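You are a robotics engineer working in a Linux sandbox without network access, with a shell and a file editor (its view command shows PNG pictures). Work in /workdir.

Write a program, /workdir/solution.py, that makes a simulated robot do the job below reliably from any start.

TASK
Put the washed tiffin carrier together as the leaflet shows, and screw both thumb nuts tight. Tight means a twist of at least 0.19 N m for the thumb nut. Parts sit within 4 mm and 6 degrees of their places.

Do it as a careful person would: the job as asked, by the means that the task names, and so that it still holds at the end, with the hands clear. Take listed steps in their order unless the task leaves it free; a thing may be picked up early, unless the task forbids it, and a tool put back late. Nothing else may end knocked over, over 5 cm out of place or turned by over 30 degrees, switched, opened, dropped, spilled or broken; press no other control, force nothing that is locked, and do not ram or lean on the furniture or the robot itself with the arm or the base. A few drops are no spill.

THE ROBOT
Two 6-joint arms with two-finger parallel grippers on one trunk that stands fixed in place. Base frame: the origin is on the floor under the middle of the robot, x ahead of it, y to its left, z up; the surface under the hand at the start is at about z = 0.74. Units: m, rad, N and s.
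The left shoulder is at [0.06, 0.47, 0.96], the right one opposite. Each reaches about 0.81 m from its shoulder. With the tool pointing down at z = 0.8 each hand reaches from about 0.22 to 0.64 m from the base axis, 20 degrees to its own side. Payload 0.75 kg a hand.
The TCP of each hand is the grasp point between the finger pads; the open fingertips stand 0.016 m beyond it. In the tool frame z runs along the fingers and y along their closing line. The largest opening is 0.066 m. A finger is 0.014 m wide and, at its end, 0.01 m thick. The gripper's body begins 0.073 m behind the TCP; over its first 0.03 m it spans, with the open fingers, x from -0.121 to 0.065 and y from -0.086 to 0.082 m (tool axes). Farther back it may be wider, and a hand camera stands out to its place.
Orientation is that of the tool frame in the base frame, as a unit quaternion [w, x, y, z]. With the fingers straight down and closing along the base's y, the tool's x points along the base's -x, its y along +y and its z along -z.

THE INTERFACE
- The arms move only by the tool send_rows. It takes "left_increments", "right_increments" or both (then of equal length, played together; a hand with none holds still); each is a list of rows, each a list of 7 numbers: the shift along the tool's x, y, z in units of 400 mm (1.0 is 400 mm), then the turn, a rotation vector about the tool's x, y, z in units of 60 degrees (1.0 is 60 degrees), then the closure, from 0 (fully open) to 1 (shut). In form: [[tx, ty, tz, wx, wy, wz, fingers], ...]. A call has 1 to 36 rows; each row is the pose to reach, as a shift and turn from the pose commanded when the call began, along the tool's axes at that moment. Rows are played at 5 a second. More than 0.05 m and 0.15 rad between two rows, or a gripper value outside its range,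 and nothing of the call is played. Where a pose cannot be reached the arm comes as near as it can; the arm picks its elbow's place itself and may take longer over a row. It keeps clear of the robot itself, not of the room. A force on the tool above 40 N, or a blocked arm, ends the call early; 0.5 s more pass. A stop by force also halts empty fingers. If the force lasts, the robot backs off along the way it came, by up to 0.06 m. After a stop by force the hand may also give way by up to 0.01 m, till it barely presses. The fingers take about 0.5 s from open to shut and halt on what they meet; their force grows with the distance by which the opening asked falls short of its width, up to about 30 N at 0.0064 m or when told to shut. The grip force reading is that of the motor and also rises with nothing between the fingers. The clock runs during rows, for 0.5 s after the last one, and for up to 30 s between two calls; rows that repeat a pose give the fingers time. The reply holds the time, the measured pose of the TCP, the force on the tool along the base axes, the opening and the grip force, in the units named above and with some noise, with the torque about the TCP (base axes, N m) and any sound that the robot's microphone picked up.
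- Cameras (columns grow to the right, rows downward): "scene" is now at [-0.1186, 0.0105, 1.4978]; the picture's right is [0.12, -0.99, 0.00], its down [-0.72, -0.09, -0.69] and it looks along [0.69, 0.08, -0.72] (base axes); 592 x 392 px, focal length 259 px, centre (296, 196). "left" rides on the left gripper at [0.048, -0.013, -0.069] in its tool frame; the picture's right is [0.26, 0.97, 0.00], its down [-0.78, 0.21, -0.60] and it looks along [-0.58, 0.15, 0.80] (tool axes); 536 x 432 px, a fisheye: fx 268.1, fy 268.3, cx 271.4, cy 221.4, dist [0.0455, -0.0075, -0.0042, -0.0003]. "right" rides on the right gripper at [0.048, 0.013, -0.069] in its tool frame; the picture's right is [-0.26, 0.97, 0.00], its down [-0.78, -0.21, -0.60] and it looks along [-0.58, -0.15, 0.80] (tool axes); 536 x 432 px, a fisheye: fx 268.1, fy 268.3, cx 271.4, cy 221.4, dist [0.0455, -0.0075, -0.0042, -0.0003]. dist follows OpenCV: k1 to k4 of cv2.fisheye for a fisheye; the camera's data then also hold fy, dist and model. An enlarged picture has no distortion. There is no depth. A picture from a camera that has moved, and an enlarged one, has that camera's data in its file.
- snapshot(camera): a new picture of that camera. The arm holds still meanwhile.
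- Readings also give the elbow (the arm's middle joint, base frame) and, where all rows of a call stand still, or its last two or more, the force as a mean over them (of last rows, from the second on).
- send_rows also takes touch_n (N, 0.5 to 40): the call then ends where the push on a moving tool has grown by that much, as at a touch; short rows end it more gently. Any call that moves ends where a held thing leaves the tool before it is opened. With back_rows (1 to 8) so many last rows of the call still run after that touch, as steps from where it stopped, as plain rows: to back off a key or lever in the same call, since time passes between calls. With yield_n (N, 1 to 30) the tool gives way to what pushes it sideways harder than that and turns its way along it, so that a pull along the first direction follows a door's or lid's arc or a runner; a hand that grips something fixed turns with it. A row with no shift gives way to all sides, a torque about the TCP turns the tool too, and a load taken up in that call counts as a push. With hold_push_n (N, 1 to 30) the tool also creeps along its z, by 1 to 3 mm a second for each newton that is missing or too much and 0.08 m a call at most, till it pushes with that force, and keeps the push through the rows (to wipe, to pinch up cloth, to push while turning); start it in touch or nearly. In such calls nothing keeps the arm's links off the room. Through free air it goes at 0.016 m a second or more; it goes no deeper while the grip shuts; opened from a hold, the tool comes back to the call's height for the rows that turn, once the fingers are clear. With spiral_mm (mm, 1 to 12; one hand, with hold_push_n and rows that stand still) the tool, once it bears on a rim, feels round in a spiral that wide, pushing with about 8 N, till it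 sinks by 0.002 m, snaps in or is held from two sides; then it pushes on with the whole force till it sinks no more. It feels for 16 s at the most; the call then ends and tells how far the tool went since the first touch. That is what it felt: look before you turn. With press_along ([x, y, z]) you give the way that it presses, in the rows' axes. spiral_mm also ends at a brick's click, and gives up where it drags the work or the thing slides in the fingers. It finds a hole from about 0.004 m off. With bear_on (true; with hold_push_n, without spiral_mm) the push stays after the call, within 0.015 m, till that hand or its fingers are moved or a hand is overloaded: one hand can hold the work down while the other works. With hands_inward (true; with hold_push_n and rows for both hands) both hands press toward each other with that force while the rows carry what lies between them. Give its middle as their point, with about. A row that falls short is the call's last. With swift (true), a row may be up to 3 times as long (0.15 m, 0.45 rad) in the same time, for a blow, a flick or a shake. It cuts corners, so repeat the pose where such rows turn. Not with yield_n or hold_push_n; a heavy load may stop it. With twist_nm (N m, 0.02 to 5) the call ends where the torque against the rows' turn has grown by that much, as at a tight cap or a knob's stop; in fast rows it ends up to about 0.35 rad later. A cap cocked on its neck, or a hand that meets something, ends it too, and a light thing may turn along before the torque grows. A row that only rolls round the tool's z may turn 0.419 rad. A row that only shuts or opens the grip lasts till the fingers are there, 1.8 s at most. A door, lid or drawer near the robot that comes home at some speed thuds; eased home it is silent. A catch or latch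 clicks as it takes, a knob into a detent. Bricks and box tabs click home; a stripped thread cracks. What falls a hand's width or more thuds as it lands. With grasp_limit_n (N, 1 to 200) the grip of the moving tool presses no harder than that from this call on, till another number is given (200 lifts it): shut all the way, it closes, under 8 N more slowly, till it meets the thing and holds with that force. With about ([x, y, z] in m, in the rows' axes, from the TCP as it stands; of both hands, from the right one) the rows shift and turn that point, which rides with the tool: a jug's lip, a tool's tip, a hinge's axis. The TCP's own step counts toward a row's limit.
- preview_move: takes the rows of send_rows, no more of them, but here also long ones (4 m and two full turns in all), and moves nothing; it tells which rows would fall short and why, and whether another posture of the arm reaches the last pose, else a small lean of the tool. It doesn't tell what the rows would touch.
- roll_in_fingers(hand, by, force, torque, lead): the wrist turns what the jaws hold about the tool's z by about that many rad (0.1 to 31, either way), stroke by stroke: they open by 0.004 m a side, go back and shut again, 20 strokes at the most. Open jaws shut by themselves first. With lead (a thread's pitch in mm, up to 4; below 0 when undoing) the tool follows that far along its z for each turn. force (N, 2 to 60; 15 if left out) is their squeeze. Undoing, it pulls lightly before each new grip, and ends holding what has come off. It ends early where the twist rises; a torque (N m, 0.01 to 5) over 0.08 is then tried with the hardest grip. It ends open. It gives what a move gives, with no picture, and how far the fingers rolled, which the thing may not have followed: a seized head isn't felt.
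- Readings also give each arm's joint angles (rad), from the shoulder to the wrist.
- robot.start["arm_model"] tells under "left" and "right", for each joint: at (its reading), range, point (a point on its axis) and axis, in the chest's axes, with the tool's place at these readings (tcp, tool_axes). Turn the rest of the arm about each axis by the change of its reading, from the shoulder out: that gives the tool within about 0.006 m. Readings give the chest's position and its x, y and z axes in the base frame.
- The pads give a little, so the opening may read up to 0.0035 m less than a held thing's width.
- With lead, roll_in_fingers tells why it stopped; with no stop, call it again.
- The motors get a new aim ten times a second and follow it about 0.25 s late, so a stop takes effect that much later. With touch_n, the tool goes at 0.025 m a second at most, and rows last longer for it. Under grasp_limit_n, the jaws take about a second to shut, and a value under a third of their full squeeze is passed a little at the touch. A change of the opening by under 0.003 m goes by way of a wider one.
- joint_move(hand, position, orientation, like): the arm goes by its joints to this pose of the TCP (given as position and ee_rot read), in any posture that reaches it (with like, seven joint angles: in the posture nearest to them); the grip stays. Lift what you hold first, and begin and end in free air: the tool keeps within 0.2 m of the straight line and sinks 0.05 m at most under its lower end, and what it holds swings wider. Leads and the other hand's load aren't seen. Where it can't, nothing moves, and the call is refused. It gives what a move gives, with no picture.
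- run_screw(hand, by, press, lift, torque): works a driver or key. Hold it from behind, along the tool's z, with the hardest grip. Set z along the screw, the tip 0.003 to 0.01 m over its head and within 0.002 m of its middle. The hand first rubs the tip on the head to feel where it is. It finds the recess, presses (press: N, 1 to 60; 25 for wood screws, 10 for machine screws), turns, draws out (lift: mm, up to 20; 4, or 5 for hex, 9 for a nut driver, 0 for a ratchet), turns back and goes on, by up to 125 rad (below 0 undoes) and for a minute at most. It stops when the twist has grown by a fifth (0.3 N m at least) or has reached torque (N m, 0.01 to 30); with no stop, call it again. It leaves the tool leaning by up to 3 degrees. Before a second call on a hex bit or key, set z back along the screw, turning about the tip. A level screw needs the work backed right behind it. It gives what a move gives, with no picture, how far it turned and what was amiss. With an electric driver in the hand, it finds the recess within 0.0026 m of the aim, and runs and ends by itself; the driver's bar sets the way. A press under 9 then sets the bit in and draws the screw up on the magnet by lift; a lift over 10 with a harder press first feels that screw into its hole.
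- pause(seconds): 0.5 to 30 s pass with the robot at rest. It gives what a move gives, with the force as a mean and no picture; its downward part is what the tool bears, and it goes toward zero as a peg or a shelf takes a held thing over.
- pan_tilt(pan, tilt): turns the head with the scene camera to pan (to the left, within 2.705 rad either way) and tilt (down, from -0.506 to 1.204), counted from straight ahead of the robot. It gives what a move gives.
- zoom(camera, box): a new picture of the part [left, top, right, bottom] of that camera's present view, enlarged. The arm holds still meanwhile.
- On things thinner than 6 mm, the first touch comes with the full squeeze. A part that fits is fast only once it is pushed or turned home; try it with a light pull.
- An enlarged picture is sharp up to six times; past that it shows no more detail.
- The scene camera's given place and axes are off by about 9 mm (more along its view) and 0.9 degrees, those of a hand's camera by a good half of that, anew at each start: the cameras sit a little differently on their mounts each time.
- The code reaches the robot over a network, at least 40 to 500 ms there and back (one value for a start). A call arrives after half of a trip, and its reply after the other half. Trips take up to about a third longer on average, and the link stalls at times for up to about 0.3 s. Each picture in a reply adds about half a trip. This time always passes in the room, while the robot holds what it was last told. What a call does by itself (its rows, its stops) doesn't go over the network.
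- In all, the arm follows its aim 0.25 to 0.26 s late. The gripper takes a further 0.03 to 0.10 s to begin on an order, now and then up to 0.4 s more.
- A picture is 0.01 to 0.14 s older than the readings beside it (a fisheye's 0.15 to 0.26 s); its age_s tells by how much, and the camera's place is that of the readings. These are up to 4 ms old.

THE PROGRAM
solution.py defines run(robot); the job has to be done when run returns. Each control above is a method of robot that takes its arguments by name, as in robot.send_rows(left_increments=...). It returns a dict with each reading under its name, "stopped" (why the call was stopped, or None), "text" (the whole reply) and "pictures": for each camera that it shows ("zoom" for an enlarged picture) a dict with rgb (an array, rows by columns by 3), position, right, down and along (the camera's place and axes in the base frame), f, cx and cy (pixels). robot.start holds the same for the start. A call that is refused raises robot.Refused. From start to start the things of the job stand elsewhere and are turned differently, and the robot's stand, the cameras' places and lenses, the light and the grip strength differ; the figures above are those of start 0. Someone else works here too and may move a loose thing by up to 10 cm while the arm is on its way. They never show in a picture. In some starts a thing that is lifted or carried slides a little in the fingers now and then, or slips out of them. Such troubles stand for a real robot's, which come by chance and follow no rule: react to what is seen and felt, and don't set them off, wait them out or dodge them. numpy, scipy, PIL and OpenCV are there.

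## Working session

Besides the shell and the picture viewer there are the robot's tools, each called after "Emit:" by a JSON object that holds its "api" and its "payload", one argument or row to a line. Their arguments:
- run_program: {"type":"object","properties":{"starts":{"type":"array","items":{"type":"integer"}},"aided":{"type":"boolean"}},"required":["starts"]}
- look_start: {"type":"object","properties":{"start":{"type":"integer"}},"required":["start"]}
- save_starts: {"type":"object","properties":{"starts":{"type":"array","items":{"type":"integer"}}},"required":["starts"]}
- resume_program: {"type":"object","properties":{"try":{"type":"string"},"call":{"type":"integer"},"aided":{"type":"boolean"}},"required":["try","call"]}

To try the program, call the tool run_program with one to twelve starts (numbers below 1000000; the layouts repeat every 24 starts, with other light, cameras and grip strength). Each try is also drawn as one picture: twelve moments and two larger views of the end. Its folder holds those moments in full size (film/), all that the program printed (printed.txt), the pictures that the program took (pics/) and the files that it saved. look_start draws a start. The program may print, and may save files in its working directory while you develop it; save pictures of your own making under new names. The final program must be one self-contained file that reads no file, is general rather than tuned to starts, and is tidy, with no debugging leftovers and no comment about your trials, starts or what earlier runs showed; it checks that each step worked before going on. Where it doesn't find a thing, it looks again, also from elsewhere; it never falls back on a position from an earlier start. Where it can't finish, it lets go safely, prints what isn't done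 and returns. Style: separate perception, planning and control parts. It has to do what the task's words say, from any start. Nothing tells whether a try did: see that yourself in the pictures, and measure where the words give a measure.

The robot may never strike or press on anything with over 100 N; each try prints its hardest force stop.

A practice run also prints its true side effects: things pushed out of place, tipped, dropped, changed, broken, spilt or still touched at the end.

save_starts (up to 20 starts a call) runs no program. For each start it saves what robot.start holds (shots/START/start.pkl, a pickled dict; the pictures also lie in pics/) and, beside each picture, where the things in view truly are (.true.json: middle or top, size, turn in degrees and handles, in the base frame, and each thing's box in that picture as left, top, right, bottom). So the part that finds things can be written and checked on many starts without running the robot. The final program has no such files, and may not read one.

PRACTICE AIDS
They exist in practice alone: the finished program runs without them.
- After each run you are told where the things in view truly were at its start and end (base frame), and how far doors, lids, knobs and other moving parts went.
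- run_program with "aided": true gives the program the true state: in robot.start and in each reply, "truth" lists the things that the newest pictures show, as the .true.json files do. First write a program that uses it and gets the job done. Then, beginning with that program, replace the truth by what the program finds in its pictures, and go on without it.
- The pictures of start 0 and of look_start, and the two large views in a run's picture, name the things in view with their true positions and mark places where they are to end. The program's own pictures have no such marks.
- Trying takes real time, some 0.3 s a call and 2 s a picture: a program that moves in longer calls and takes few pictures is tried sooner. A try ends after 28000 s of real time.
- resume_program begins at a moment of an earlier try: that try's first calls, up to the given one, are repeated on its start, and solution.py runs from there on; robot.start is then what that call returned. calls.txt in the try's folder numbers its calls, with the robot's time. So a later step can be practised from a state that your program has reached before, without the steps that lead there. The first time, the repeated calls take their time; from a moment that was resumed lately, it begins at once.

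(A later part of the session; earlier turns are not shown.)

```bash
cd /workdir/dev; cat p6_scene.py p7_eyes.py
```

```text
from p3_parts import *  #DEV
from contextlib import contextmanager
from itertools import permutations

# ======================================================================================
# Perception 3: what lies where. The scene camera, set level by the board, gives the frame
# in which everything is placed.
# ======================================================================================


class Part(Node):
    """One part of the carrier; its pose is None until it has been found."""

    def __init__(self, kind):
        super().__init__(None, kind.shape)
        self.kind, self.name, self.colour = kind, kind.name, None
        self.seat, self.seated = None, False        # its place in the frame's axes, and whether it is there
        self.turns, self.twist = 0, 0.0             # of a nut: how far it has been run down, and how tight it is

    def belief(self, shift, turn):
        """As spread; a round part keeps its turn about its own axis, which no picture shows."""
        spin = np.r_[0, 0, 0, self.pose[:3, 2]] * self.kind.round / (0.1 * DEG)
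        return spread(shift, turn) + np.outer(spin, spin)


class Scene:
    def __init__(self):
        self.trunk = Node(pose(), trunk_shape())
        self.board, self.leaflet = Node(None, board_shape()), Node(None, leaflet_shape())
        self.frame, self.lid, self.handle = Part(FRAME), Part(LID), Part(HANDLE)
        self.tins, self.nuts = [Part(TIN) for _ in range(3)], [Part(NUT) for _ in range(2)]
        self.parts = [*self.tins, self.lid, self.frame, self.handle, *self.nuts]

    def solids(self, *left_out):
        return [node for node in (self.trunk, self.leaflet, *self.parts) if node.pose is not None and node not in left_out]

    def board_margin(self, points):
        """How far inside the board's rim the points lie."""
        return (BOARD_SIZE[:2] / 2 - np.abs(apply(inverse(self.board.pose), points)[..., :2])).min(-1)

    def level(self, points, margin=0.0):
        """The height of the board or the table under the points."""
        return TABLE_TOP + BOARD_SIZE[2] * (self.board_margin(points) > -margin)

    def set_order(self, tins):
        """Gives each part its seat, with the tins in this order from the bottom up."""
        self.tins = tins
        for layer, part in enumerate([*tins, self.lid]):
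            part.seat = pose(EZ * (BASE_TOP + layer * TIN_PITCH))
        self.handle.seat = shifted(self.lid.seat, EZ * 10 * MM)

    def sequence(self):
        return [*self.tins, self.lid, self.handle, *self.nuts]

    @contextmanager
    def foreseen(self, station, part):
        """For a while sets the scene as it will be at the part's turn, with the frame at the station."""
        present, sequence = {other: other.pose for other in self.parts}, self.sequence()
        self.frame.pose = station
        for earlier in sequence[:sequence.index(part)]:
            if earlier.kind is not NUT:
                earlier.pose = station @ earlier.seat
        try:
            yield
        finally:
            for other, place in present.items():
                other.pose = place

    def work_area(self):
        reach = BOARD_SIZE[:2] / 2 + 0.11
        return np.maximum(self.board.pose[:2, 3] - reach, (TRUNK_FRONT, -1)), self.board.pose[:2, 3] + reach

    def follow_frame(self):
        """Puts the seated parts where the frame now stands."""
        for part in self.parts:
            if part.seated:
                part.pose = self.frame.pose @ part.seat

    def on_rim(self, part):
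        """Whether the part may be propped on the board's rim."""
        margins = self.board_margin(apply(part.pose, part.shape.skin))
        return margins.min() < 4 * MM and margins.max() > -4 * MM and self.board_margin(part.pose[:3, 3]) < 0.015

    def resting_belief(self, part, shift=0.02):
        rise, tilt = (5 * MM, 0.5 * BOARD_SIZE[2] / part.shape.radius) if self.on_rim(part) else (1 * MM, 0)
        return part.belief((shift, shift, rise), np.array([1, 1, 20]) * DEG + tilt)

    def off_seat(self, part):
        """How far the part is from its seat, in the frame's axes, apart from turns that leave it the same."""
        off = inverse(self.frame.pose @ part.seat) @ part.pose
        return off[:3, 3], max(tilt_of(off), 0 if part.kind.round else abs(wrap(yaw_of(off), np.pi)))

    def overlaps(self, part):
        """Whether the part, as placed, would run through something else."""
        middle = apply(part.pose, part.shape.skin.mean(0))
        return any(clearance(part, other) < -3 * MM or
                   (isinstance(other, Part) and norm((other.pose[:3, 3] - middle)[:2]) < 0.6 * other.shape.radius
                    and other.kind in (TIN, LID, NUT))
                   for other in self.solids(part))


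def seat_play(part):
    """How firmly a seated part keeps its place in the frame."""
    return spread(mm(0.4, 0.4, 2) if part.kind is NUT else 1.2 * MM, np.array([1.5, 1.5, 1]) * DEG)


def clearance(a, b):
    """The gap between two things, or some lower bound of it if they are far apart."""
    far = norm(a.pose[:3, 3] - b.pose[:3, 3]) - a.shape.radius - b.shape.radius
    return far if far > 0.03 else a.shape.distance(apply(inverse(a.pose) @ b.pose, b.shape.skin))


SLACK = 2       # pixels by which an edge may be off in a coarse search


def spots_between(low, high, step):
    counts = np.ceil((np.array(high) - low) / step).astype(int)
    x, y = (low[k] + (np.arange(counts[k]) + 0.5) / counts[k] * (high[k] - low[k]) for k in (0, 1))
    return grid(x, y, 0, 0, 0, 0)[:, :3]


def sweep(view, shape, stances, spots, cell, slack):
    """Slides the shape's outline round each spot in each stance; returns (score, stance, spot), the best first."""
    found, middle = [], shape.skin.mean(0)
    for spot in spots:
        if not view.busy(spot, 0.55 * cell + shape.radius, slack):
            continue
        offsets = grid(*[span(0.55 * cell, slack / view.scale(spot))] * 2, 0, 0, 0, 0)[:, :3]
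        centre = spot + EZ * middle[2]
        shifts = view.project(centre + offsets) - view.project(centre)
        for stance in stances:
            thing = Node(shifted(stance, spot), shape)
            outline = Outline(view, thing, (), gap=view.scale(spot) * min(shape.radius / 8, 0.02), margin=-60)
            if len(outline) > 12:
                scores = outline.slid(shifts, slack)
                found.append((scores.max(), stance, spot + offsets[scores.argmax()]))
    return sorted(found, key=lambda entry: -entry[0])


def support(views, thing, screens):
    """The share of the thing's outlines that the pictures bear out, and how much of them there is to see."""
    outlines = [Outline(view, thing, screens) for view in views]
    seen = sum(len(outline) for outline in outlines)
    return sum(outline.support() * len(outline) for outline in outlines) / max(seen, 1), seen


def in_sight(view, thing, screens):
    """Whether most of what the thing would show lies in the picture and is not hidden."""
    return len(Outline(view, thing, screens)) > 0.7 * len(Outline(view, thing, (), margin=-1000))


def best_fit(views, thing, starts, belief, screens, reaches=(8, 4, 2)):
    """Fits the thing from each of the starts, with the belief that belief(thing) gives; it stays where it fits best."""
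    fits = []
    for start in starts:
        thing.pose = start
        adjust(views, [thing], {thing: belief(thing)}, screens, reaches)
        fits.append((support(views, thing, screens)[0], thing.pose))
    thing.pose = max(fits, key=lambda entry: entry[0])[1]


def nut_attitudes(scene, view, nut):
    """The poses in which a nut may lie and still show in the same place."""
    middle = EZ * 10 * MM
    stances, pixel = NUT.stances(45 * DEG), view.project(apply(nut.pose, middle))
    heights = stances[:, 2] @ np.r_[middle, 1] + scene.level(nut.pose[:3, 3])
    if scene.on_rim(nut):
        leans = grid((20 * DEG, 65 * DEG), 0, np.arange(8) * 45 * DEG, 0, 0, 0)[:, :3]
        stances = np.r_[stances, pose(rotation=rot(leans * EZ) @ rot(leans * EX))]
        heights = np.r_[heights, np.full(len(leans), TABLE_TOP + 18 * MM)]
    return [pose(view.on_level(pixel, height) - stance[:3, :3] @ middle, stance[:3, :3]) for stance, height in zip(stances, heights)]


def plain_attitude(place):
    """A nut's pose, set quite upright if it nearly is, and otherwise spun so that its x axis is level."""
    axis = place[:3, 2]
    rotation = np.eye(3) if tilt_of(place) < 11 * DEG else axes_from(cross(axis, unit(cross(EZ, axis))), axis)
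    return pose(place[:3, 3] + NUT_MIDDLE * (axis - rotation[:, 2]), rotation)


def settle(scene, views, part, screens):
    """Fits a part that is known within a centimetre or so; returns how well it fits."""
    scale = min(view.scale(part.pose[:3, 3]) for view in views)
    if part.kind in (TIN, FRAME):
        adjust(views, [part], {part: spread((0.01, 0.01, 1e-4), 1e-3)}, screens, reaches=(8 * MM * scale, 3 * MM * scale))
        best_step(views, [part], part, grid(span(2 * MM, 2 * MM), span(2 * MM, 2 * MM), 0, 0, 0, span(90 * DEG, DEG)), 2, screens)
    turns = span(9 * DEG, 1.5 * DEG) if part.kind is HANDLE else 0
    best_step(views, [part], part, grid(span(9 * MM, 1.5 * MM), span(9 * MM, 1.5 * MM), 0, 0, 0, turns), 2, screens)
    starts = nut_attitudes(scene, views[0], part) if part.kind is NUT and scale > 1500 else [part.pose]
    best_fit(views, part, starts, scene.resting_belief, screens, (max(5, 2.5 * MM * scale), 3, 2))
    fit, seen = support(views, part, screens)
    if part.kind is NUT:
        part.pose = plain_attitude(part.pose)
    return fit * min(1.0, seen / (0.6 * support(views, part, ())[1] + 1))


def likely_places(scene, view, kind, area, screens, count):
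    """Up to count poses, the best first, in which the picture may show a part of this kind."""
    cell = min(0.1, 0.25 * (view.eye[2] - TABLE_TOP))
    spots = spots_between(*area, cell)
    spots[:, 2] = scene.level(spots)
    stances = kind.stances(12 * DEG if kind is HANDLE else 45 * DEG if kind is NUT else np.pi)
    found, tried, fits = sweep(view, kind.mark, stances, spots, cell, SLACK), [], []
    for score, stance, spot in found:
        if score < max(0.3, 0.5 * found[0][0]) or len(fits) == count:
            break
        if any(norm(spot - other) < 0.02 and (kind is NUT or abs(tilt - tilt_of(stance)) < 0.1) for other, tilt in tried):
            continue
        tried.append((spot, tilt_of(stance)))
        part = Part(kind)
        part.pose = shifted(stance, view.on_level(view.project(spot), scene.level(spot)))
        if not scene.overlaps(part):
            fits.append((settle(scene, [view], part, screens), part.pose))
    print('   likely', kind.name, [(round(f, 2), round(tilt_of(p) / DEG)) for f, p in fits])  #DEV
    return [place for fit, place in sorted(fits, key=lambda entry: -entry[0]) if fit > 0.4]


def rough_board(view):
    """The board's pose, from where the colour that prevails in front of the robot is densest."""
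    step, top = 0.01, TABLE_TOP + BOARD_SIZE[2]
    points = np.stack([*np.mgrid[0.05:0.95:step, -0.7:0.7:step], np.full((90, 140), top)], -1)
    tints = chroma(view.colours(view.project(points)))
    central = tints[(np.abs(points[..., :2] - (0.45, -0.04)) < (0.1, 0.2)).all(-1)]
    alike = np.abs(tints - np.median(central.real) - 1j * np.median(central.imag)) < 0.1
    density = cv2.blur(alike.astype(np.float32), tuple(int(n) for n in BOARD_SIZE[1::-1] / step))
    return pose(points[density > 0.99 * density.max()].mean(0))


def wall_colour(view, tin, screens):
    """The colour of the tin's outside."""
    facing = np.arctan2(*(view.eye - tin.pose[:3, 3])[1::-1])
    points = np.array([tin.pose[:3, 3] + 61 * MM * heading(facing + turn) + EZ * height
                       for turn in span(1.1, 0.05) for height in mm(12, 30, 35, 40)])
    return np.median(view.colours(view.project(points[~hidden_by(screens, view.eye, points)])), axis=0)


def chroma(colours):
    """Colours as complex numbers: the angle is the hue and the length the saturation."""
    return colours @ np.exp(2j * np.pi / 3 * np.arange(3)) / (colours.max(-1) + 5)


def hue_gap(part, other):
    return 0.0 if part.colour is None else abs(np.angle(chroma(part.colour) / chroma(other.colour)))


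def stacking_order(view, leaflet, tins):
    """The tins from the bottom up, by which colour is drawn right above which on the leaflet."""
    low_left, low_right, _, high_left = apply(leaflet.pose, LEAFLET_FACE)
    up, across = np.mgrid[0.02:0.98:300j, 0.02:0.98:420j][..., None]
    colours = view.colours(view.project(low_left + up * (high_left - low_left) + across * (low_right - low_left)))
    white_balance = 200 / np.median(colours, axis=(0, 1))
    drawn, real = chroma(colours * white_balance), chroma(np.array([tin.colour for tin in tins]) * white_balance)
    misses = np.abs(np.angle(drawn[..., None] / real))
    vivid = (np.abs(drawn) > 0.17) & (misses.min(-1) < 35 * DEG)
    patches = [cv2.erode((vivid & (misses.argmin(-1) == k)).astype(np.uint8), np.ones((2, 5))) for k in range(len(tins))]
    above = lambda low, high: sum(int((patches[low][:-rise] & patches[high][rise:]).sum()) for rise in range(2, 10))
    votes = {order: min(above(*pair) for pair in zip(order, order[1:])) for order in permutations(range(len(tins)))}
    best, second = sorted(votes, key=votes.get, reverse=True)[:2]
    print('votes', votes[best], votes[second])  #DEV
    return [tins[k] for k in best] if votes[best] > 2 * votes[second] + 20 else None
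from p5_arm import *  #DEV
from p6_scene import *  #DEV

# ======================================================================================
# Perception 4: taking pictures, and keeping the scene and the arms' true places up to date.
# ======================================================================================

import devtools as DEV  #DEV
GOOD_FIT = 0.58         # the least support of a part that is there


class Eyes:
    def __init__(self, link, scene, arms):
        self.link, self.scene, self.arms = link, scene, arms
        self.whole = None

    def _with_arms(self, view, *left_out):
        view.screens = view.screens + [node for arm in self.arms if arm not in left_out for node in arm.solids()]
        return view

    def _snapshot(self, name, camera=None):
        return View(self.link.call("snapshot", camera=name)["pictures"][name], camera, name)

    def face_table(self, pan):
        self.link.call("pan_tilt", pan=pan, tilt=0.85)
        self.whole = self._snapshot("scene")

    def _zoom(self, camera, box):
        return self.link.call("zoom", camera=camera, box=[float(edge) for edge in box])["pictures"]["zoom"]

    def close_up(self, things, wide=None):
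        """An enlarged picture of the things, from the head or from the hand that took the wide picture."""
        wide = wide or self.whole
        pixels = wide.project(np.concatenate([apply(thing.pose, thing.shape.skin) for thing in things]))
        half = wide.size / 2 * np.clip(((np.ptp(pixels, axis=0) * 1.1 + 14) / wide.size).max(), 1 / 6 if wide is self.whole else 1 / 3, 1)
        middle = np.clip((pixels.min(0) + pixels.max(0)) / 2, half, wide.size - half)
        view = View(self._zoom(wide.name, np.r_[middle - half, middle + half]), wide.camera)
        view.screens = wide.screens
        return self._with_arms(view) if wide is self.whole else view

    def overview(self):
        """Two enlarged pictures side by side, which together show the table."""
        width, height = self.whole.size / 3
        bottom = np.clip(self.whole.project((TRUNK_FRONT, 0, TRUNK_TOP))[1] + 4, height, 3 * height)
        boxes = [np.array([left, bottom - height, left + width, bottom]) for left in (0.5 * width, 1.5 * width)]
        tiles = [self._zoom("scene", box) for box in boxes]
        gains = [self.whole.rgb[top:low, left:right].mean((0, 1)) / tile["rgb"].mean((0, 1))
                 for tile, (left, top, right, low) in zip(tiles, np.round(boxes).astype(int))]
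        joined = np.hstack([tile["rgb"] * gain for tile, gain in zip(tiles, gains)])
        return self._with_arms(View(dict(tiles[0], rgb=joined), self.whole.camera))

    def find_furniture(self, overview):
        """Finds the board and the leaflet, and sets the scene camera level by the board."""
        board, leaflet, camera, trunk = self.scene.board, self.scene.leaflet, self.whole.camera, self.scene.trunk
        board.pose = rough_board(self.whole)
        best_step([self.whole], [board], board, grid(*[span(0.03, 0.005)] * 2, 0, 0, 0, span(12 * DEG, DEG)), 2, [trunk])
        adjust([overview], [board], {board: spread((0.05, 0.05, 1e-4), (1e-4, 1e-4, 0.1)), camera: spread(0.009, DEG)},
               [trunk], reaches=(12, 8, 5, 3, 2))
        spots = spots_between((0.6, -0.5), (1.0, 0.5), 0.1) + EZ * TABLE_TOP
        stances = about_z(span(12 * DEG, 3 * DEG))
        leaflet.pose = shifted(*sweep(self.whole, leaflet.shape, stances, spots, 0.1, 2)[0][1:])
        adjust([self.whole], [leaflet], {leaflet: spread((0.05, 0.05, MM), (0.003, 0.003, 0.1))}, reaches=(5, 3, 2))
        return min(support([overview], board, [trunk])[0], support([self.whole], leaflet, [])[0])

    def search(self, view, parts, area):
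        """Looks for the parts in one picture, and checks each likely place in a close-up."""
        scene, wide = self.scene, view if view.name else None
        for part in parts:
            part.pose = None
        for screen in scene.solids() + view.screens:
            view.blank(screen, SLACK)
        for kind in dict.fromkeys(part.kind for part in parts):
            wanted, found = [part for part in parts if part.kind is kind], Part(kind)
            for found.pose in likely_places(scene, view, kind, area, scene.solids(), len(wanted) + 3):
                if not wanted or scene.overlaps(found):
                    continue
                near = self.close_up([found], wide)
                fit = settle(scene, [near], found, scene.solids())
                print(f'  {kind.name} sweep 0.00 fit {fit:.2f}', found.pose[:3, 3].round(3), round(tilt_of(found.pose) / DEG))  #DEV
                DEV.show(near, [found], scene.solids(), 'found')  #DEV
                if fit > GOOD_FIT:
                    found.colour = wall_colour(near, found, scene.solids()) if kind is TIN else None
                    part = min(wanted, key=lambda part: hue_gap(part, found))
                    part.pose, part.colour = found.pose, found.colour
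                    wanted.remove(part)
                    view.blank(part, SLACK)

    def hand_view(self, arm):
        """A picture from the hand, with its camera placed as the arm believes."""
        view = self._snapshot(arm.name, Node(arm.pose @ arm.mount))
        own_hand = hand_shape(round(arm.opening / MM), arm.side, camera=False)
        view.screens.append(Rider(view.camera, inverse(arm.mount), own_hand))
        return self._with_arms(view, arm)

    def examine(self, arm, part):
        """Places a part as the hand before it sees it, seeking round about if need be; tells whether it was found."""
        spot = part.pose[:2, 3]
        found = self.observe([arm], [part])[0] > GOOD_FIT
        if part.kind is NUT:
            near = self.close_up([part], self.hand_view(arm))
            fit = settle(self.scene, [near], part, self.scene.solids(part))
            DEV.log('nut', '%.2f' % fit, part.pose[:3, 3].round(3), part.pose[:3, 2].round(2)); DEV.truth('nut', near=part.pose); DEV.show(near, [part], [], 'nut')  #DEV
            found = fit > GOOD_FIT
        if not found:
            self.search(self.hand_view(arm), [part], (spot - 0.13, spot + 0.13))
        return part.pose is not None

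    def find_stack(self, overview):
        """Follows the frame, with the parts that sit in it, to where it now stands."""
        scene = self.scene
        top = [part for part in [*scene.tins, scene.handle] if part.seated][-1]
        stack = [scene.frame] + [part for part in scene.parts if part.seated]
        for reach in (0.01, 0.13):
            spot = scene.frame.pose[:3, 3]
            stances = nudged(pose(EZ * top.seat[2, 3], scene.frame.pose[:3, :3]), grid(0, 0, 0, 0, 0, span(6 * reach, 6 * DEG)))
            spots = spots_between(spot[:2] - reach, spot[:2] + reach, 0.1) + EZ * spot[2]
            for _, stance, spot in sweep(overview, top.shape, stances, spots, min(0.1, 2 * reach), SLACK)[:1]:
                scene.frame.pose = pose(spot, stance[:3, :3])
            scene.follow_frame()
            near, ties = self.close_up(stack), {part: Rider(scene.frame, part.seat, part.shape) for part in stack[1:]}
            adjust([near], stack, {scene.frame: scene.resting_belief(scene.frame), **{part: seat_play(part) for part in ties}},
                   scene.solids(), (12, 6, 3, 2), ties)
            fit = support([near], top, scene.solids())[0]
            DEV.show(near, stack, [], 'stack'); DEV.log('stack at', scene.frame.pose[:3, 3].round(3), '%.2f' % fit)  #DEV
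            scene.follow_frame()
            if fit > GOOD_FIT:
                return
        raise Trouble("the frame with its tins was not found")

    def find_mount(self, arm):
        """Finds where the hand's camera sits, from how it sees the fingers."""
        view = self._snapshot(arm.name, Node(arm.given_mount))
        fingers = Node(pose(), finger_edges(round(arm.opening / MM, 1)))
        best_step([view], [fingers], view.camera, grid(span(0.012, 0.002), span(0.012, 0.002), span(0.015, 0.003), 0, 0, 0), 3)
        adjust([view], [fingers], {view.camera: spread(0.005, 0.5 * DEG)}, reaches=(6, 3, 2), before={view.camera: arm.given_mount})
        arm.mount = view.camera.pose
        DEV.show(view, [fingers], [], 'mount')  #DEV
        DEV.log('mount', arm.name, DEV.fmt(difference(arm.mount, arm.given_mount)), support([view], fingers, [])[0])  #DEV
        return support([view], fingers, [])[0]

    def observe(self, arms, focus=(), head=False):
        """Fits the hands' cameras and the parts in focus to new pictures, and teaches the arms where they are.

        The parts in focus are left placed just as the first hand sees them. Returns how well each of them fits.
        """
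        DEV.dump('observe', arms=arms, focus=focus, head=head)  #DEV
        scene, carried = self.scene, [arm.held for arm in self.arms if arm.held]
        views = [self.hand_view(arm) for arm in arms] + ([self.close_up(focus)] if head else [])
        standing = [scene.board] + scene.solids(scene.trunk, *carried)
        before = {node: node.pose for node in standing + carried + [view.camera for view in views]}
        beliefs = {node: spread(mm(2, 2, 1), np.array([0.4, 0.4, 1]) * DEG) for node in standing}
        beliefs.update({part: scene.resting_belief(part, 5 * MM) for part in [scene.frame, *focus] if part in standing})
        for part in scene.parts:
            if part.seated:
                before[part], beliefs[part] = Rider(scene.frame, part.seat, part.shape), seat_play(part)
        for arm, view in zip(arms, views):
            to_camera = lever(view.eye - arm.pose[:3, 3])
            covariance = to_camera @ (2 * arm.error.covariance(arm.joints)) @ to_camera.T
            view.screens += [Rider(view.camera, inverse(arm.mount) @ arm.in_hand, arm.held.shape)] if arm.held else []
            likeliest_step([view], standing, view.camera, covariance, [scene.trunk])
            view.screens = view.screens[:len(view.screens) - bool(arm.held)]
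            beliefs[view.camera] = np.linalg.inv(covariance)
        for part in carried:
            beliefs[part] = part.belief(4 * MM, 5 * DEG)
            likeliest_step(views, [part], part, np.linalg.inv(beliefs[part]), scene.solids(part))
            best_fit(views, part, [before[part], part.pose], beliefs.get, scene.solids(part))
        covariances = adjust(views, standing + carried, beliefs, [scene.trunk], (6, 3, 2), before)
        fits = [support(views, part, scene.solids(part))[0] for part in focus]
        for view in views: DEV.show(view, standing + carried, [scene.trunk], 'obs')  #DEV
        for arm, view in zip(arms, views):
            seen = [support([view], node, scene.solids(node)) for node in standing]
            borne_out = sum(fit * count for fit, count in seen)
            tool = view.camera.pose @ inverse(arm.mount)
            DEV.log('obs', arm.name, 'surprise', DEV.fmt(difference(tool, arm.pose)), 'fit %.2f of %d' % (borne_out / (1 + sum(c for _, c in seen)), sum(c for _, c in seen)), np.round(fits, 2))  #DEV
            if borne_out > 0.45 * sum(count for _, count in seen) + 20:
                to_tool = lever(tool[:3, 3] - view.eye)
                noise = to_tool @ covariances[view.camera] @ to_tool.T + np.linalg.inv(spread(0.5 * MM, 0.15 * DEG))
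                arm.error.learn(arm.joints, difference(tool, arm.reading), noise)
        as_seen = arms[0].pose @ arms[0].mount @ inverse(views[0].camera.pose) if not carried else pose()
        seen = [part for part, fit in zip(focus, fits) if fit > GOOD_FIT]
        seen += [scene.frame] * any(part.seated for part in seen)
        for node in sorted(standing, key=lambda node: isinstance(before[node], Rider)):
            expected = before[node]
            node.pose = as_seen @ node.pose if node in seen else expected.pose if isinstance(expected, Rider) else expected
        for arm in self.arms:
            arm.hold(arm.held)
        return fits
```

```bash
cd /workdir/dev; cat p8_planner.py
```

```text
from p7_eyes import *  #DEV
from collections import namedtuple
from scipy.sparse.csgraph import dijkstra

# ======================================================================================
# Planning: how to hold each part, where the frame should stand, and which way the arms go.
# ======================================================================================

DOWN = np.diag([-1.0, 1.0, -1.0])       # the fingers straight down
BACK_OFF, LIFT = 0.065, 0.04            # from where the hand comes to a part, and how far it first lifts it
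STEADY_LEAN = 35 * DEG                  # of the hand that steadies the carrier by one nut
Grasps = namedtuple("Grasps", "poses openings costs")
Transfer = namedtuple("Transfer", "arm grasp opening goal seats cost")


def pinches(contact, closing, leans, opening, cost=0.0, rolls=(0,), beyond=6 * MM, way=-EZ):
    """Grasps that come this way to one spot, which lies beyond the TCP.

    They lean about the closing line and roll about the line across it.
    """
    found = []
    for lean in np.array(leans) * DEG:
        for roll in np.array(rolls) * DEG:
            rolled = rot(cross(way, closing) * roll)
            along = rolled @ rot(closing * lean) @ way
            for sign in (1, -1):
                place = pose(contact - beyond * along, axes_from(sign * rolled @ closing, along))
                found.append((place, opening, cost + 0.8 * min(lean ** 2, 0.7) + roll ** 2))
    return found


@lru_cache(None)
def grasps_for(kind):
    """The tool's poses in the part's frame, without those in which the open hand would touch the part."""
    leans, around = (0, 12, -12, 24, -24, 36, -36, 48, -48, 58, -58), np.arange(0, 180, 15) * DEG
    if kind is TIN:
        sets = [pinches(side * 59 * MM * heading(turn) + mm(0, 0, 37), heading(turn), leans, 28 * MM, 0.8 * np.cos(turn) ** 2)
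                for turn in np.arange(30, 151, 15) * DEG for side in (1, -1)]
    elif kind is LID:
        sets = [pinches(mm(0, 0, 24.5), heading(turn), leans, 46 * MM) for turn in around[::2]]
    elif kind is NUT:
        sets = [pinches(EZ * NUT_MIDDLE, heading(turn), (0, 15, -15, 30, -30, 45, -45, 67, -67, 90, -90, 120, -120), 44 * MM,
                        beyond=NUT_GRIP - NUT_MIDDLE) for turn in around[::2]]
    elif kind is HANDLE:
        sets = [pinches(EZ * BAR_Z, EY, leans[:7], 38 * MM, rolls=(0, 15, -15, 30, -30, 45, -45))]
        sets += [pinches(mm(x * end, 4 * side, z), closing, range(-45, 46, 15), 20 * MM, 0.4, beyond=8 * MM, way=-side * EY)
                 for x, z, closing in ((35.3, 25, EX), (35.3, 38, EX), (60, 1.5, EZ)) for end in (1, -1) for side in (1, -1)]
    else:
        sets = [pinches(mm(end * 74.1, 0, 157), EX, leans, 32 * MM) for end in (1, -1)]
    usable = [(place, opening, cost) for place, opening, cost in sum(sets, [])
              if hand_shape(round(opening / MM), 0).distance(apply(inverse(place), kind.shape.skin)) > 1.5 * MM]
    return Grasps(*map(np.array, zip(*usable)))


def backed_off(tool, distance=BACK_OFF):
    return tool @ pose(-EZ * distance)


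def seat_poses(scene, part):
    """The poses, all equally good, in which the part sits in its place."""
    turns = np.arange(0, 360, 180 if part.kind in (TIN, HANDLE) else 15) * DEG
    return scene.frame.pose @ part.seat @ about_z(turns)


def clearing_lift(scene, place):
    """How far a part in this place is lifted before it is carried off; in the frame that is above the rods."""
    x, y, z = apply(inverse(scene.frame.pose), place[:3, 3])
    return ROD_TOP + 14 * MM - z if np.hypot(x, y) < ROD_X + 0.01 and BASE_TOP / 2 < z < ROD_TOP + 4 * MM else LIFT


def nut_grasp(side, height, lean=0.0):
    """The tool on a nut on its rod, in the frame's axes: its camera toward the handle, its wrist leaning away."""
    along = rot(EY * side * lean) @ -EZ
    contact = np.array([side * ROD_X, 0, height + NUT_GRIP - 6 * MM - 3 * MM * np.sin(lean)])
    return pose(contact - 6 * MM * along, axes_from(side * EY, along))


def parking(arm):
    return pose((0.33, 0.62 * arm.side, 1.03), DOWN)


def lookouts(arm):
    """Poses high over the table, from which the hand's camera sees what the head does not."""
    return [pose((x, arm.side * y, 1.02), rot(EZ * arm.side * turn * DEG) @ DOWN)
            for x, y, turn in ((0.33, 0.3, -30), (0.36, 0.14, -80), (0.3, 0.12, -140), (0.3, 0.3, -140),
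                               (0.4, 0.15, 0), (0.4, 0.3, 70), (0.45, 0.25, -50))]


class Obstacles:
    """Tells how much room things have among the given solids and over the table."""

    def __init__(self, scene, solids):
        self.scene = scene
        self.clouds = [apply(solid.pose, solid.shape.skin) for solid in solids]
        self.boxes = np.array([(cloud.min(0), cloud.max(0)) for cloud in self.clouds])

    def gap(self, things, enough=0.03, floor_bonus=0.0):
        least = enough
        for thing in things:
            skin = apply(thing.pose, thing.shape.skin)
            low, high = skin.min(0) - enough, skin.max(0) + enough
            if low[2] < TABLE_TOP + BOARD_SIZE[2]:
                least = min(least, (skin[:, 2] - self.scene.level(skin, 2 * MM)).min() + floor_bonus)
            for k in np.flatnonzero((self.boxes[:, 0] < high).all(1) & (self.boxes[:, 1] > low).all(1)):
                near = self.clouds[k][((self.clouds[k] > low) & (self.clouds[k] < high)).all(1)]
                least = min(least, thing.shape.distance(apply(inverse(thing.pose), near)))
            if least < 0:
                break
        return least


def reach_costs(arm, tools):
    """What it costs to bring the tool to each pose: more near the arm's limits, and infinite beyond them."""
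    room = arm.linkage.room(arm.linkage.joints(tools))
    hopeful = (room > -0.3) & (tools[..., 2, 2] < -0.25)
    room[~hopeful] = -1
    if hopeful.any():
        room[hopeful] = arm.linkage.room(arm.joints_for(tools[hopeful]))
    return np.where(room > 0.12, 4 * np.maximum(0.6 - room, 0) ** 2, np.inf)


class Planner:
    def __init__(self, scene, arms):
        self.scene, self.arms = scene, arms
        self.failed = []        # arms and grasps with which the part now at hand did not get to its place

    def other(self, arm):
        return self.arms[arm is self.arms[0]]

    def arm_for(self, nut):
        """The arm on whose side the nut's rod stands."""
        return self.arms[int(nut.seat[0, 3] * self.scene.frame.pose[1, 0] < 0)]

    def nut_tool(self, nut, lean=0.0):
        return self.scene.frame.pose @ nut_grasp(np.sign(nut.seat[0, 3]), nut.seat[2, 3], lean)

    def gaps(self, arm, enough):
        """A function that tells how much room the arm and its load have in a posture."""
        obstacles = Obstacles(self.scene, self.scene.solids(arm.held) + self.other(arm).solids())

        def gap(q):
            things = arm.solids(q)
            return obstacles.gap(things + ([Node(things[0].pose @ arm.in_hand, arm.held.shape)] if arm.held else []), enough)
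        return gap

    def route(self, arm, goal):
        """Postures that lead from the present one to the goal posture, clear of everything."""
        for margin in (0.02, 0.008):
            if arm.linkage.room(goal) > 0 and (path := self._route(arm, goal, margin)) is not None:
                return path
        raise Trouble(f"there is no clear way for the {arm.name} arm")

    def _route(self, arm, goal, margin):
        start, gap = arm.joints, self.gaps(arm, margin)
        stops = [start, goal]
        for q in (start, goal, (start + goal) / 2):
            tool = arm.linkage.tool(q)
            inward = -heading(q[0])
            stops += [arm.linkage.joints(shifted(tool, EZ * up + inward * back))
                      for up in (0.04, 0.08, 0.13, 0.19, 0.26) for back in (0, 0.05, 0.12)]
        stops = np.array(stops[:2] + [q for q in stops[2:] if arm.linkage.room(q) > 0.08 and gap(q) > 0.95 * margin])
        tools = arm.linkage.tool(stops)
        lengths = (np.linalg.norm(tools[:, None, :3, 3] - tools[:, :3, 3], axis=-1) +
                   0.08 * np.abs(stops[:, None] - stops).max(-1) + 0.02)
        end_gaps, cleared = np.array([gap(start), gap(goal)]), set()

        def is_clear(a, b):
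            shares = np.linspace(0, 1, int(lengths[a, b] / 0.012) + 2)[1:-1]
            for share in np.random.default_rng(0).permutation(shares):
                q = stops[a] + share * (stops[b] - stops[a])
                from_ends = np.linalg.norm(arm.linkage.tool(q)[:3, 3] - tools[:2, :3, 3], axis=1)
                if gap(q) < min(0.95 * margin, *(end_gaps - 2 * MM + 0.12 * from_ends)):
                    return False
            return True

        while True:
            distance, previous = dijkstra(lengths, indices=0, return_predecessors=True)
            if np.isinf(distance[1]) or end_gaps[1] < 0:
                return None
            chain = [1]
            while chain[0]:
                chain.insert(0, previous[chain[0]])
            for leg in set(zip(chain, chain[1:])) - cleared:
                if not is_clear(*leg):
                    lengths[leg] = lengths[leg[::-1]] = np.inf
                    break
                cleared.add(leg)
            else:
                return stops[chain[1:]]

    def watching_pose(self, arm, targets):
        """A pose on the idle hand's own side from which its camera sees the targets, which lie near the rods' tops."""
        middle, poses, eyes, costs = targets.mean(0), [], [], []
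        for bearing, rise, distance, dip in grid(np.arange(20, 161, 10) * DEG, np.array([10, 20, 30]) * DEG, (0.23, 0.27, 0.31),
                                                 np.array([40, 50, 60, 70]) * DEG, 0, 0)[:, :4]:
            outward = heading(arm.side * bearing)
            eyes.append(middle + distance * (outward * np.cos(rise) + EZ * np.sin(rise)))
            rotation = axes_from(cross(outward, EZ), -EZ * np.cos(dip) - outward * np.sin(dip))
            poses.append(pose(eyes[-1] - rotation @ arm.mount[:3, 3], rotation))
            off_axis = np.arccos(unit(rotation @ (-0.25, 0, 1)) @ unit(middle - eyes[-1]))
            costs.append(8 * off_axis ** 2 + 3 * distance + rise + 0.6 * abs(outward @ self.scene.frame.pose[:3, 0]))
        screens = self.scene.solids(self.scene.frame, *self.scene.nuts, self.other(arm).held)
        probes = (targets[:, None] + 8 * MM * np.r_[np.eye(3)[:2], -np.eye(3)[:2]]).reshape(-1, 3)
        costs = costs + reach_costs(arm, np.array(poses))
        for k in np.flatnonzero(np.isfinite(costs)):
            costs[k] += 3 * hidden_by(screens, eyes[k], probes).mean()
        obstacles = Obstacles(self.scene, self.scene.solids() + self.other(arm).solids())
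        for k in np.argsort(costs)[:np.isfinite(costs).sum()]:
            if obstacles.gap(arm.solids(arm.joints_for(poses[k])), 0.05) > 0.045:
                print('   watch', k, costs[k].round(2), (eyes[k] - middle).round(2))  #DEV
                return poses[k]
        raise Trouble(f"the {arm.name} hand finds no place to watch from")

    def stopovers(self, part, solids=None):
        """Poses in which the part can be put down, with room for a hand round it: for either arm and for both."""
        spots = spots_between((0.2, -0.4), (0.56, 0.4), 0.02)
        margins = self.scene.board_margin(spots)
        spots = spots[(margins > min(part.shape.radius + 0.005, 0.045)) | (margins < -part.shape.radius - 0.01)]
        spots[:, 2] = self.scene.level(spots)
        cloud = np.concatenate([apply(solid.pose, solid.shape.skin[::3]) for solid in solids or self.scene.solids(part)])
        keep_off = min(part.shape.radius, 0.065) + np.clip(cloud[:, 2] - TABLE_TOP - 0.04, 0, 0.06)
        room = np.array([(np.linalg.norm(cloud[:, :2] - spot[:2], axis=1) - keep_off).min() for spot in spots])
        reaches = [np.linalg.norm(spots[:, :2] - arm.linkage.shoulder[:2], axis=1) for arm in self.arms]
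        chosen = np.zeros((0, 3))
        for reach in [np.max(reaches, 0), *reaches] * 3:
            free = (room > -0.015) & (np.linalg.norm(spots[:, None] - chosen, axis=-1) > 0.06).all(1)
            if free.any():
                chosen = np.r_[chosen, spots[free][[np.argmin((np.maximum(reach - 0.48, 0) - np.minimum(room, 0.05))[free])]]]
        return shifted(part.kind.stances(30 * DEG, True), chosen[:, None]).reshape(-1, 4, 4)

    def seating_cost(self, part):
        transfer = self.try_transfer(part, seat_poses(self.scene, part), seats=True, most_stops=0)
        return transfer.cost if transfer else np.inf

    def share_rods(self):
        """Gives the loose nuts the free rods to which they are most easily brought."""
        nuts, rods = self.scene.nuts, pose([(side * ROD_X, 0, THREAD_START) for side in (1, -1)])

        def cost(nut, rod):
            if nut.seated or nut.pose is None:
                return 100 * (nut.seated and nut.seat[0, 3] != rod[0, 3])
            nut.seat = rod
            return min(self.seating_cost(nut), 4 + tilt_of(nut.pose) + norm((self.scene.frame.pose @ rod - nut.pose)[:2, 3]))

        for nut, rod in zip(nuts, min(rods, rods[::-1], key=lambda order: sum(map(cost, nuts, order)))):
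            if not nut.seated:
                nut.seat = rod

    def waiting_places(self, part, station):
        """Where the part had better wait, if it would be hard to get at beside a stack on that station."""
        scene, present = self.scene, [Node(solid.pose, solid.shape) for solid in self.scene.solids(part)]
        with scene.foreseen(station, part):
            if (as_it_lies := self.seating_cost(part)) < 1.1:
                return []
            places, costs = self.stopovers(part, present + scene.solids(part)), []
            places, alike = places[places[:, 2, 2] > 0.9], 12 if part.kind.round else 1
            for part.pose in places[::alike]:
                costs += [self.seating_cost(part)] * alike
        places = places[np.less(costs, min(as_it_lies - 0.5, min(costs, default=0) + 0.3))]
        transfer = len(places) and self.try_transfer(part, places)
        return places if transfer and transfer.cost < as_it_lies else []

    def try_transfer(self, *arguments, **options):
        try:
            return self.transfer(*arguments, **options)
        except Trouble:
            return None

    def transfer(self, part, goals, seats=False, most_stops=2):
        """The first transfer on the cheapest way of the part to any of the goals, directly or by way of the table.

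        A part that is in a hand begins its way as it is held. Grasps that have failed on it are shunned.
        """
        grasps, holders = grasps_for(part.kind), [arm for arm in self.arms if arm.held is part]
        for arm in holders:
            held = (inverse(arm.in_hand), arm.opening + 0.018, 0.0)
            grasps = Grasps(*(np.concatenate([[one], others]) for one, others in zip(held, grasps)))
        obstacles = Obstacles(self.scene, self.scene.solids(part))
        places = np.concatenate([[part.pose], goals, self.stopovers(part) if most_stops else goals[:0]])
        lifts = np.array([clearing_lift(self.scene, place) if part.kind is not FRAME else LIFT for place in places])
        tools, ends = places[:, None] @ grasps.poses, slice(1, 1 + len(goals))
        costs = np.full((2,) + tools.shape[:2], np.inf)
        costs[:, :ends.stop] = self._hold_costs(tools[:ends.stop], lifts[:ends.stop]) + grasps.costs / 2
        tested = np.zeros(costs.shape, bool)
        if seats and part.kind is NUT:
            costs[:, ends] += 0.3 * np.linalg.norm(rotvec(tools[ends] @ inverse(self.nut_tool(part))), axis=-1)
        for arm, grasp in self.failed:
            costs[self.arms.index(arm), 0] += 0.7 * (np.abs(grasps.poses - grasp).max((1, 2)) < 0.3)
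        for arm in holders:
            hold = self.arms.index(arm), 0, 0
            costs[:, 0], costs[hold], tested[hold] = np.inf, 0.0, True
        for stops in range(most_stops + 1):
            if stops == 1:
                lying = 0.3 * (places[ends.stop:, 2:3, 2] < 0.9)
                costs[:, ends.stop:] = self._hold_costs(tools[ends.stop:], lifts[ends.stop:]) + grasps.costs / 2 + lying
            for _ in range(400):
                legs = cheapest_legs(costs, len(goals), stops)
                holds = [(arm, place, grasp) for arm, grasp, *both in legs for place in both]
                doubtful = [hold for hold in holds if not tested[hold]]
                if not doubtful:
                    break
                arm, place, grasp = doubtful[0]
                alike = (np.abs(tools[..., :3, :] - tools[place, grasp, :3]).max((2, 3)) < 1e-6) & ~tested[arm]
                tested[arm] |= alike
                costs[arm, alike] += self._crowding(self.arms[arm], obstacles, Node(places[place], part.shape), tools[place, grasp],
                                                    grasps.openings[grasp], lifts[place], place > len(goals) * seats)
            if legs and not doubtful:
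                arm, grasp, _, place = legs[0]
                print('   plan', part.name, legs, [round(float(costs[hold]), 2) for hold in holds], tested.sum())  #DEV
                return Transfer(self.arms[arm], grasps.poses[grasp], grasps.openings[grasp], places[place],
                                seats and not stops, sum(costs[hold] for hold in holds))
        raise Trouble(f"no hand can bring the {part.name} to its place")

    def _hold_costs(self, tools, lifts):
        """By arm, place and grasp, as far as reach and the table allow."""
        lowest = (tools[..., 2, :3] @ hand_shape(40, 0).corners.T).min(-1) + tools[..., 2, 3]
        usable = lowest > self.scene.level(tools[..., :3, 3]) + 0.8 * MM
        raised = shifted(tools, lifts[:, None, None] * EZ)
        costs = np.full((2,) + usable.shape, np.inf)
        for table, arm in zip(costs, self.arms):
            table[usable] = np.max([reach_costs(arm, poses[usable]) for poses in (tools, raised, backed_off(tools))], 0)
        return costs + 0.8 * (1 + tools[..., 2, 2])

    def _crowding(self, arm, obstacles, thing, tool, opening, lift, is_stopover):
        """What it costs that the hand comes near other things as it takes the thing there or leaves it."""
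        tools = [backed_off(tool, share * BACK_OFF) for share in (0, 0.3, 0.6, 1)]
        tools += [shifted(tool, EZ * lift * share) for share in (0.25, 0.5, 0.75, 1)]
        gap = obstacles.gap(arm.solids(arm.joints_for(np.array(tools)), opening), 0.015, 0.015)
        if is_stopover:
            gap = min(gap, obstacles.gap([thing], 0.015, 1.0) - 5 * MM)
        return (0.015 - gap) * 60 if gap > 3 * MM else np.inf

    def stations(self):
        """Poses for the frame, the best first, in which each arm can work at the rod on its side."""
        frame = self.scene.frame
        steps = grid(span(0.2, 0.0125), span(0.3, 0.0125), 0, 0, 0, span(90 * DEG, 10 * DEG))
        places = nudged(upright(*frame.pose[:2, 3], TABLE_TOP + BOARD_SIZE[2], yaw_of(frame.pose)), steps)
        margins = self.scene.board_margin(places[:, :3, 3])
        usable = (margins > 0.04) & (np.abs(places[:, 1, 0]) > np.cos(25 * DEG))
        steps, places, margins = steps[usable], places[usable], margins[usable]
        costs = (steps.any(1) * 0.5 + 1.5 * np.linalg.norm(steps[:, :2], axis=1) + 0.2 * np.abs(steps[:, 5]) +
                 1.5 * places[:, 0, 0] ** 2 + 10 * np.maximum(0.33 - places[:, 0, 3], 0) + 25 * np.maximum(0.07 - margins, 0))
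        for arm in self.arms:
            facing = np.where(places[:, 1:2, :1] * arm.side > 0, places, places @ upright(0, 0, 0, np.pi))
            tools = [backed_off(nut_grasp(1, THREAD_START, lean)) for lean in (0, STEADY_LEAN)]
            room = arm.linkage.room(arm.linkage.joints(facing[:, None] @ tools)).min(1)
            costs += np.where(room > 0.25, 4 * np.maximum(0.6 - room, 0) ** 2, np.inf)
        for part in self.scene.parts:
            if part is not frame and part.pose is not None:
                crowding = 12 * (0.16 - np.linalg.norm(places[:, :2, 3] - part.pose[:2, 3], axis=1))
                costs += crowding.clip(0, 0.3 if part.kind is NUT else None)
        obstacles = Obstacles(self.scene, self.scene.solids(frame, *self.scene.nuts))
        for k in np.argsort(costs)[:np.isfinite(costs).sum()]:
            if not steps[k].any() or obstacles.gap([Node(places[k], frame.shape)], floor_bonus=1.0) > 0.012:
                print('   station', places[k][:2, 3].round(3), steps[k].round(3), costs[k].round(2))  #DEV
                yield places[k]


def cheapest_legs(costs, goals, stopovers):
    """Legs (arm, grasp, from, to) from place 0 to one of the next goals places, through so many of the rest."""
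    number = np.arange(costs.shape[1])
    totals, stages = np.where(number == 0, 0.0, np.inf), []
    for allowed in [number > goals] * stopovers + [(number > 0) & (number <= goals)]:
        taken = costs + totals[:, None]
        brought = costs + taken.min(1, keepdims=True)
        totals = np.where(allowed, brought.min((0, 2)), np.inf)
        stages.append((taken, brought))
    legs, place = [], int(totals.argmin())
    for taken, brought in reversed(stages) if np.isfinite(totals[place]) else ():
        arm, grasp = divmod(int(brought[:, place].argmin()), costs.shape[2])
        end, place = place, int(taken[arm, :, grasp].argmin())
        legs.insert(0, (arm, grasp, place, end))
    return legs
```

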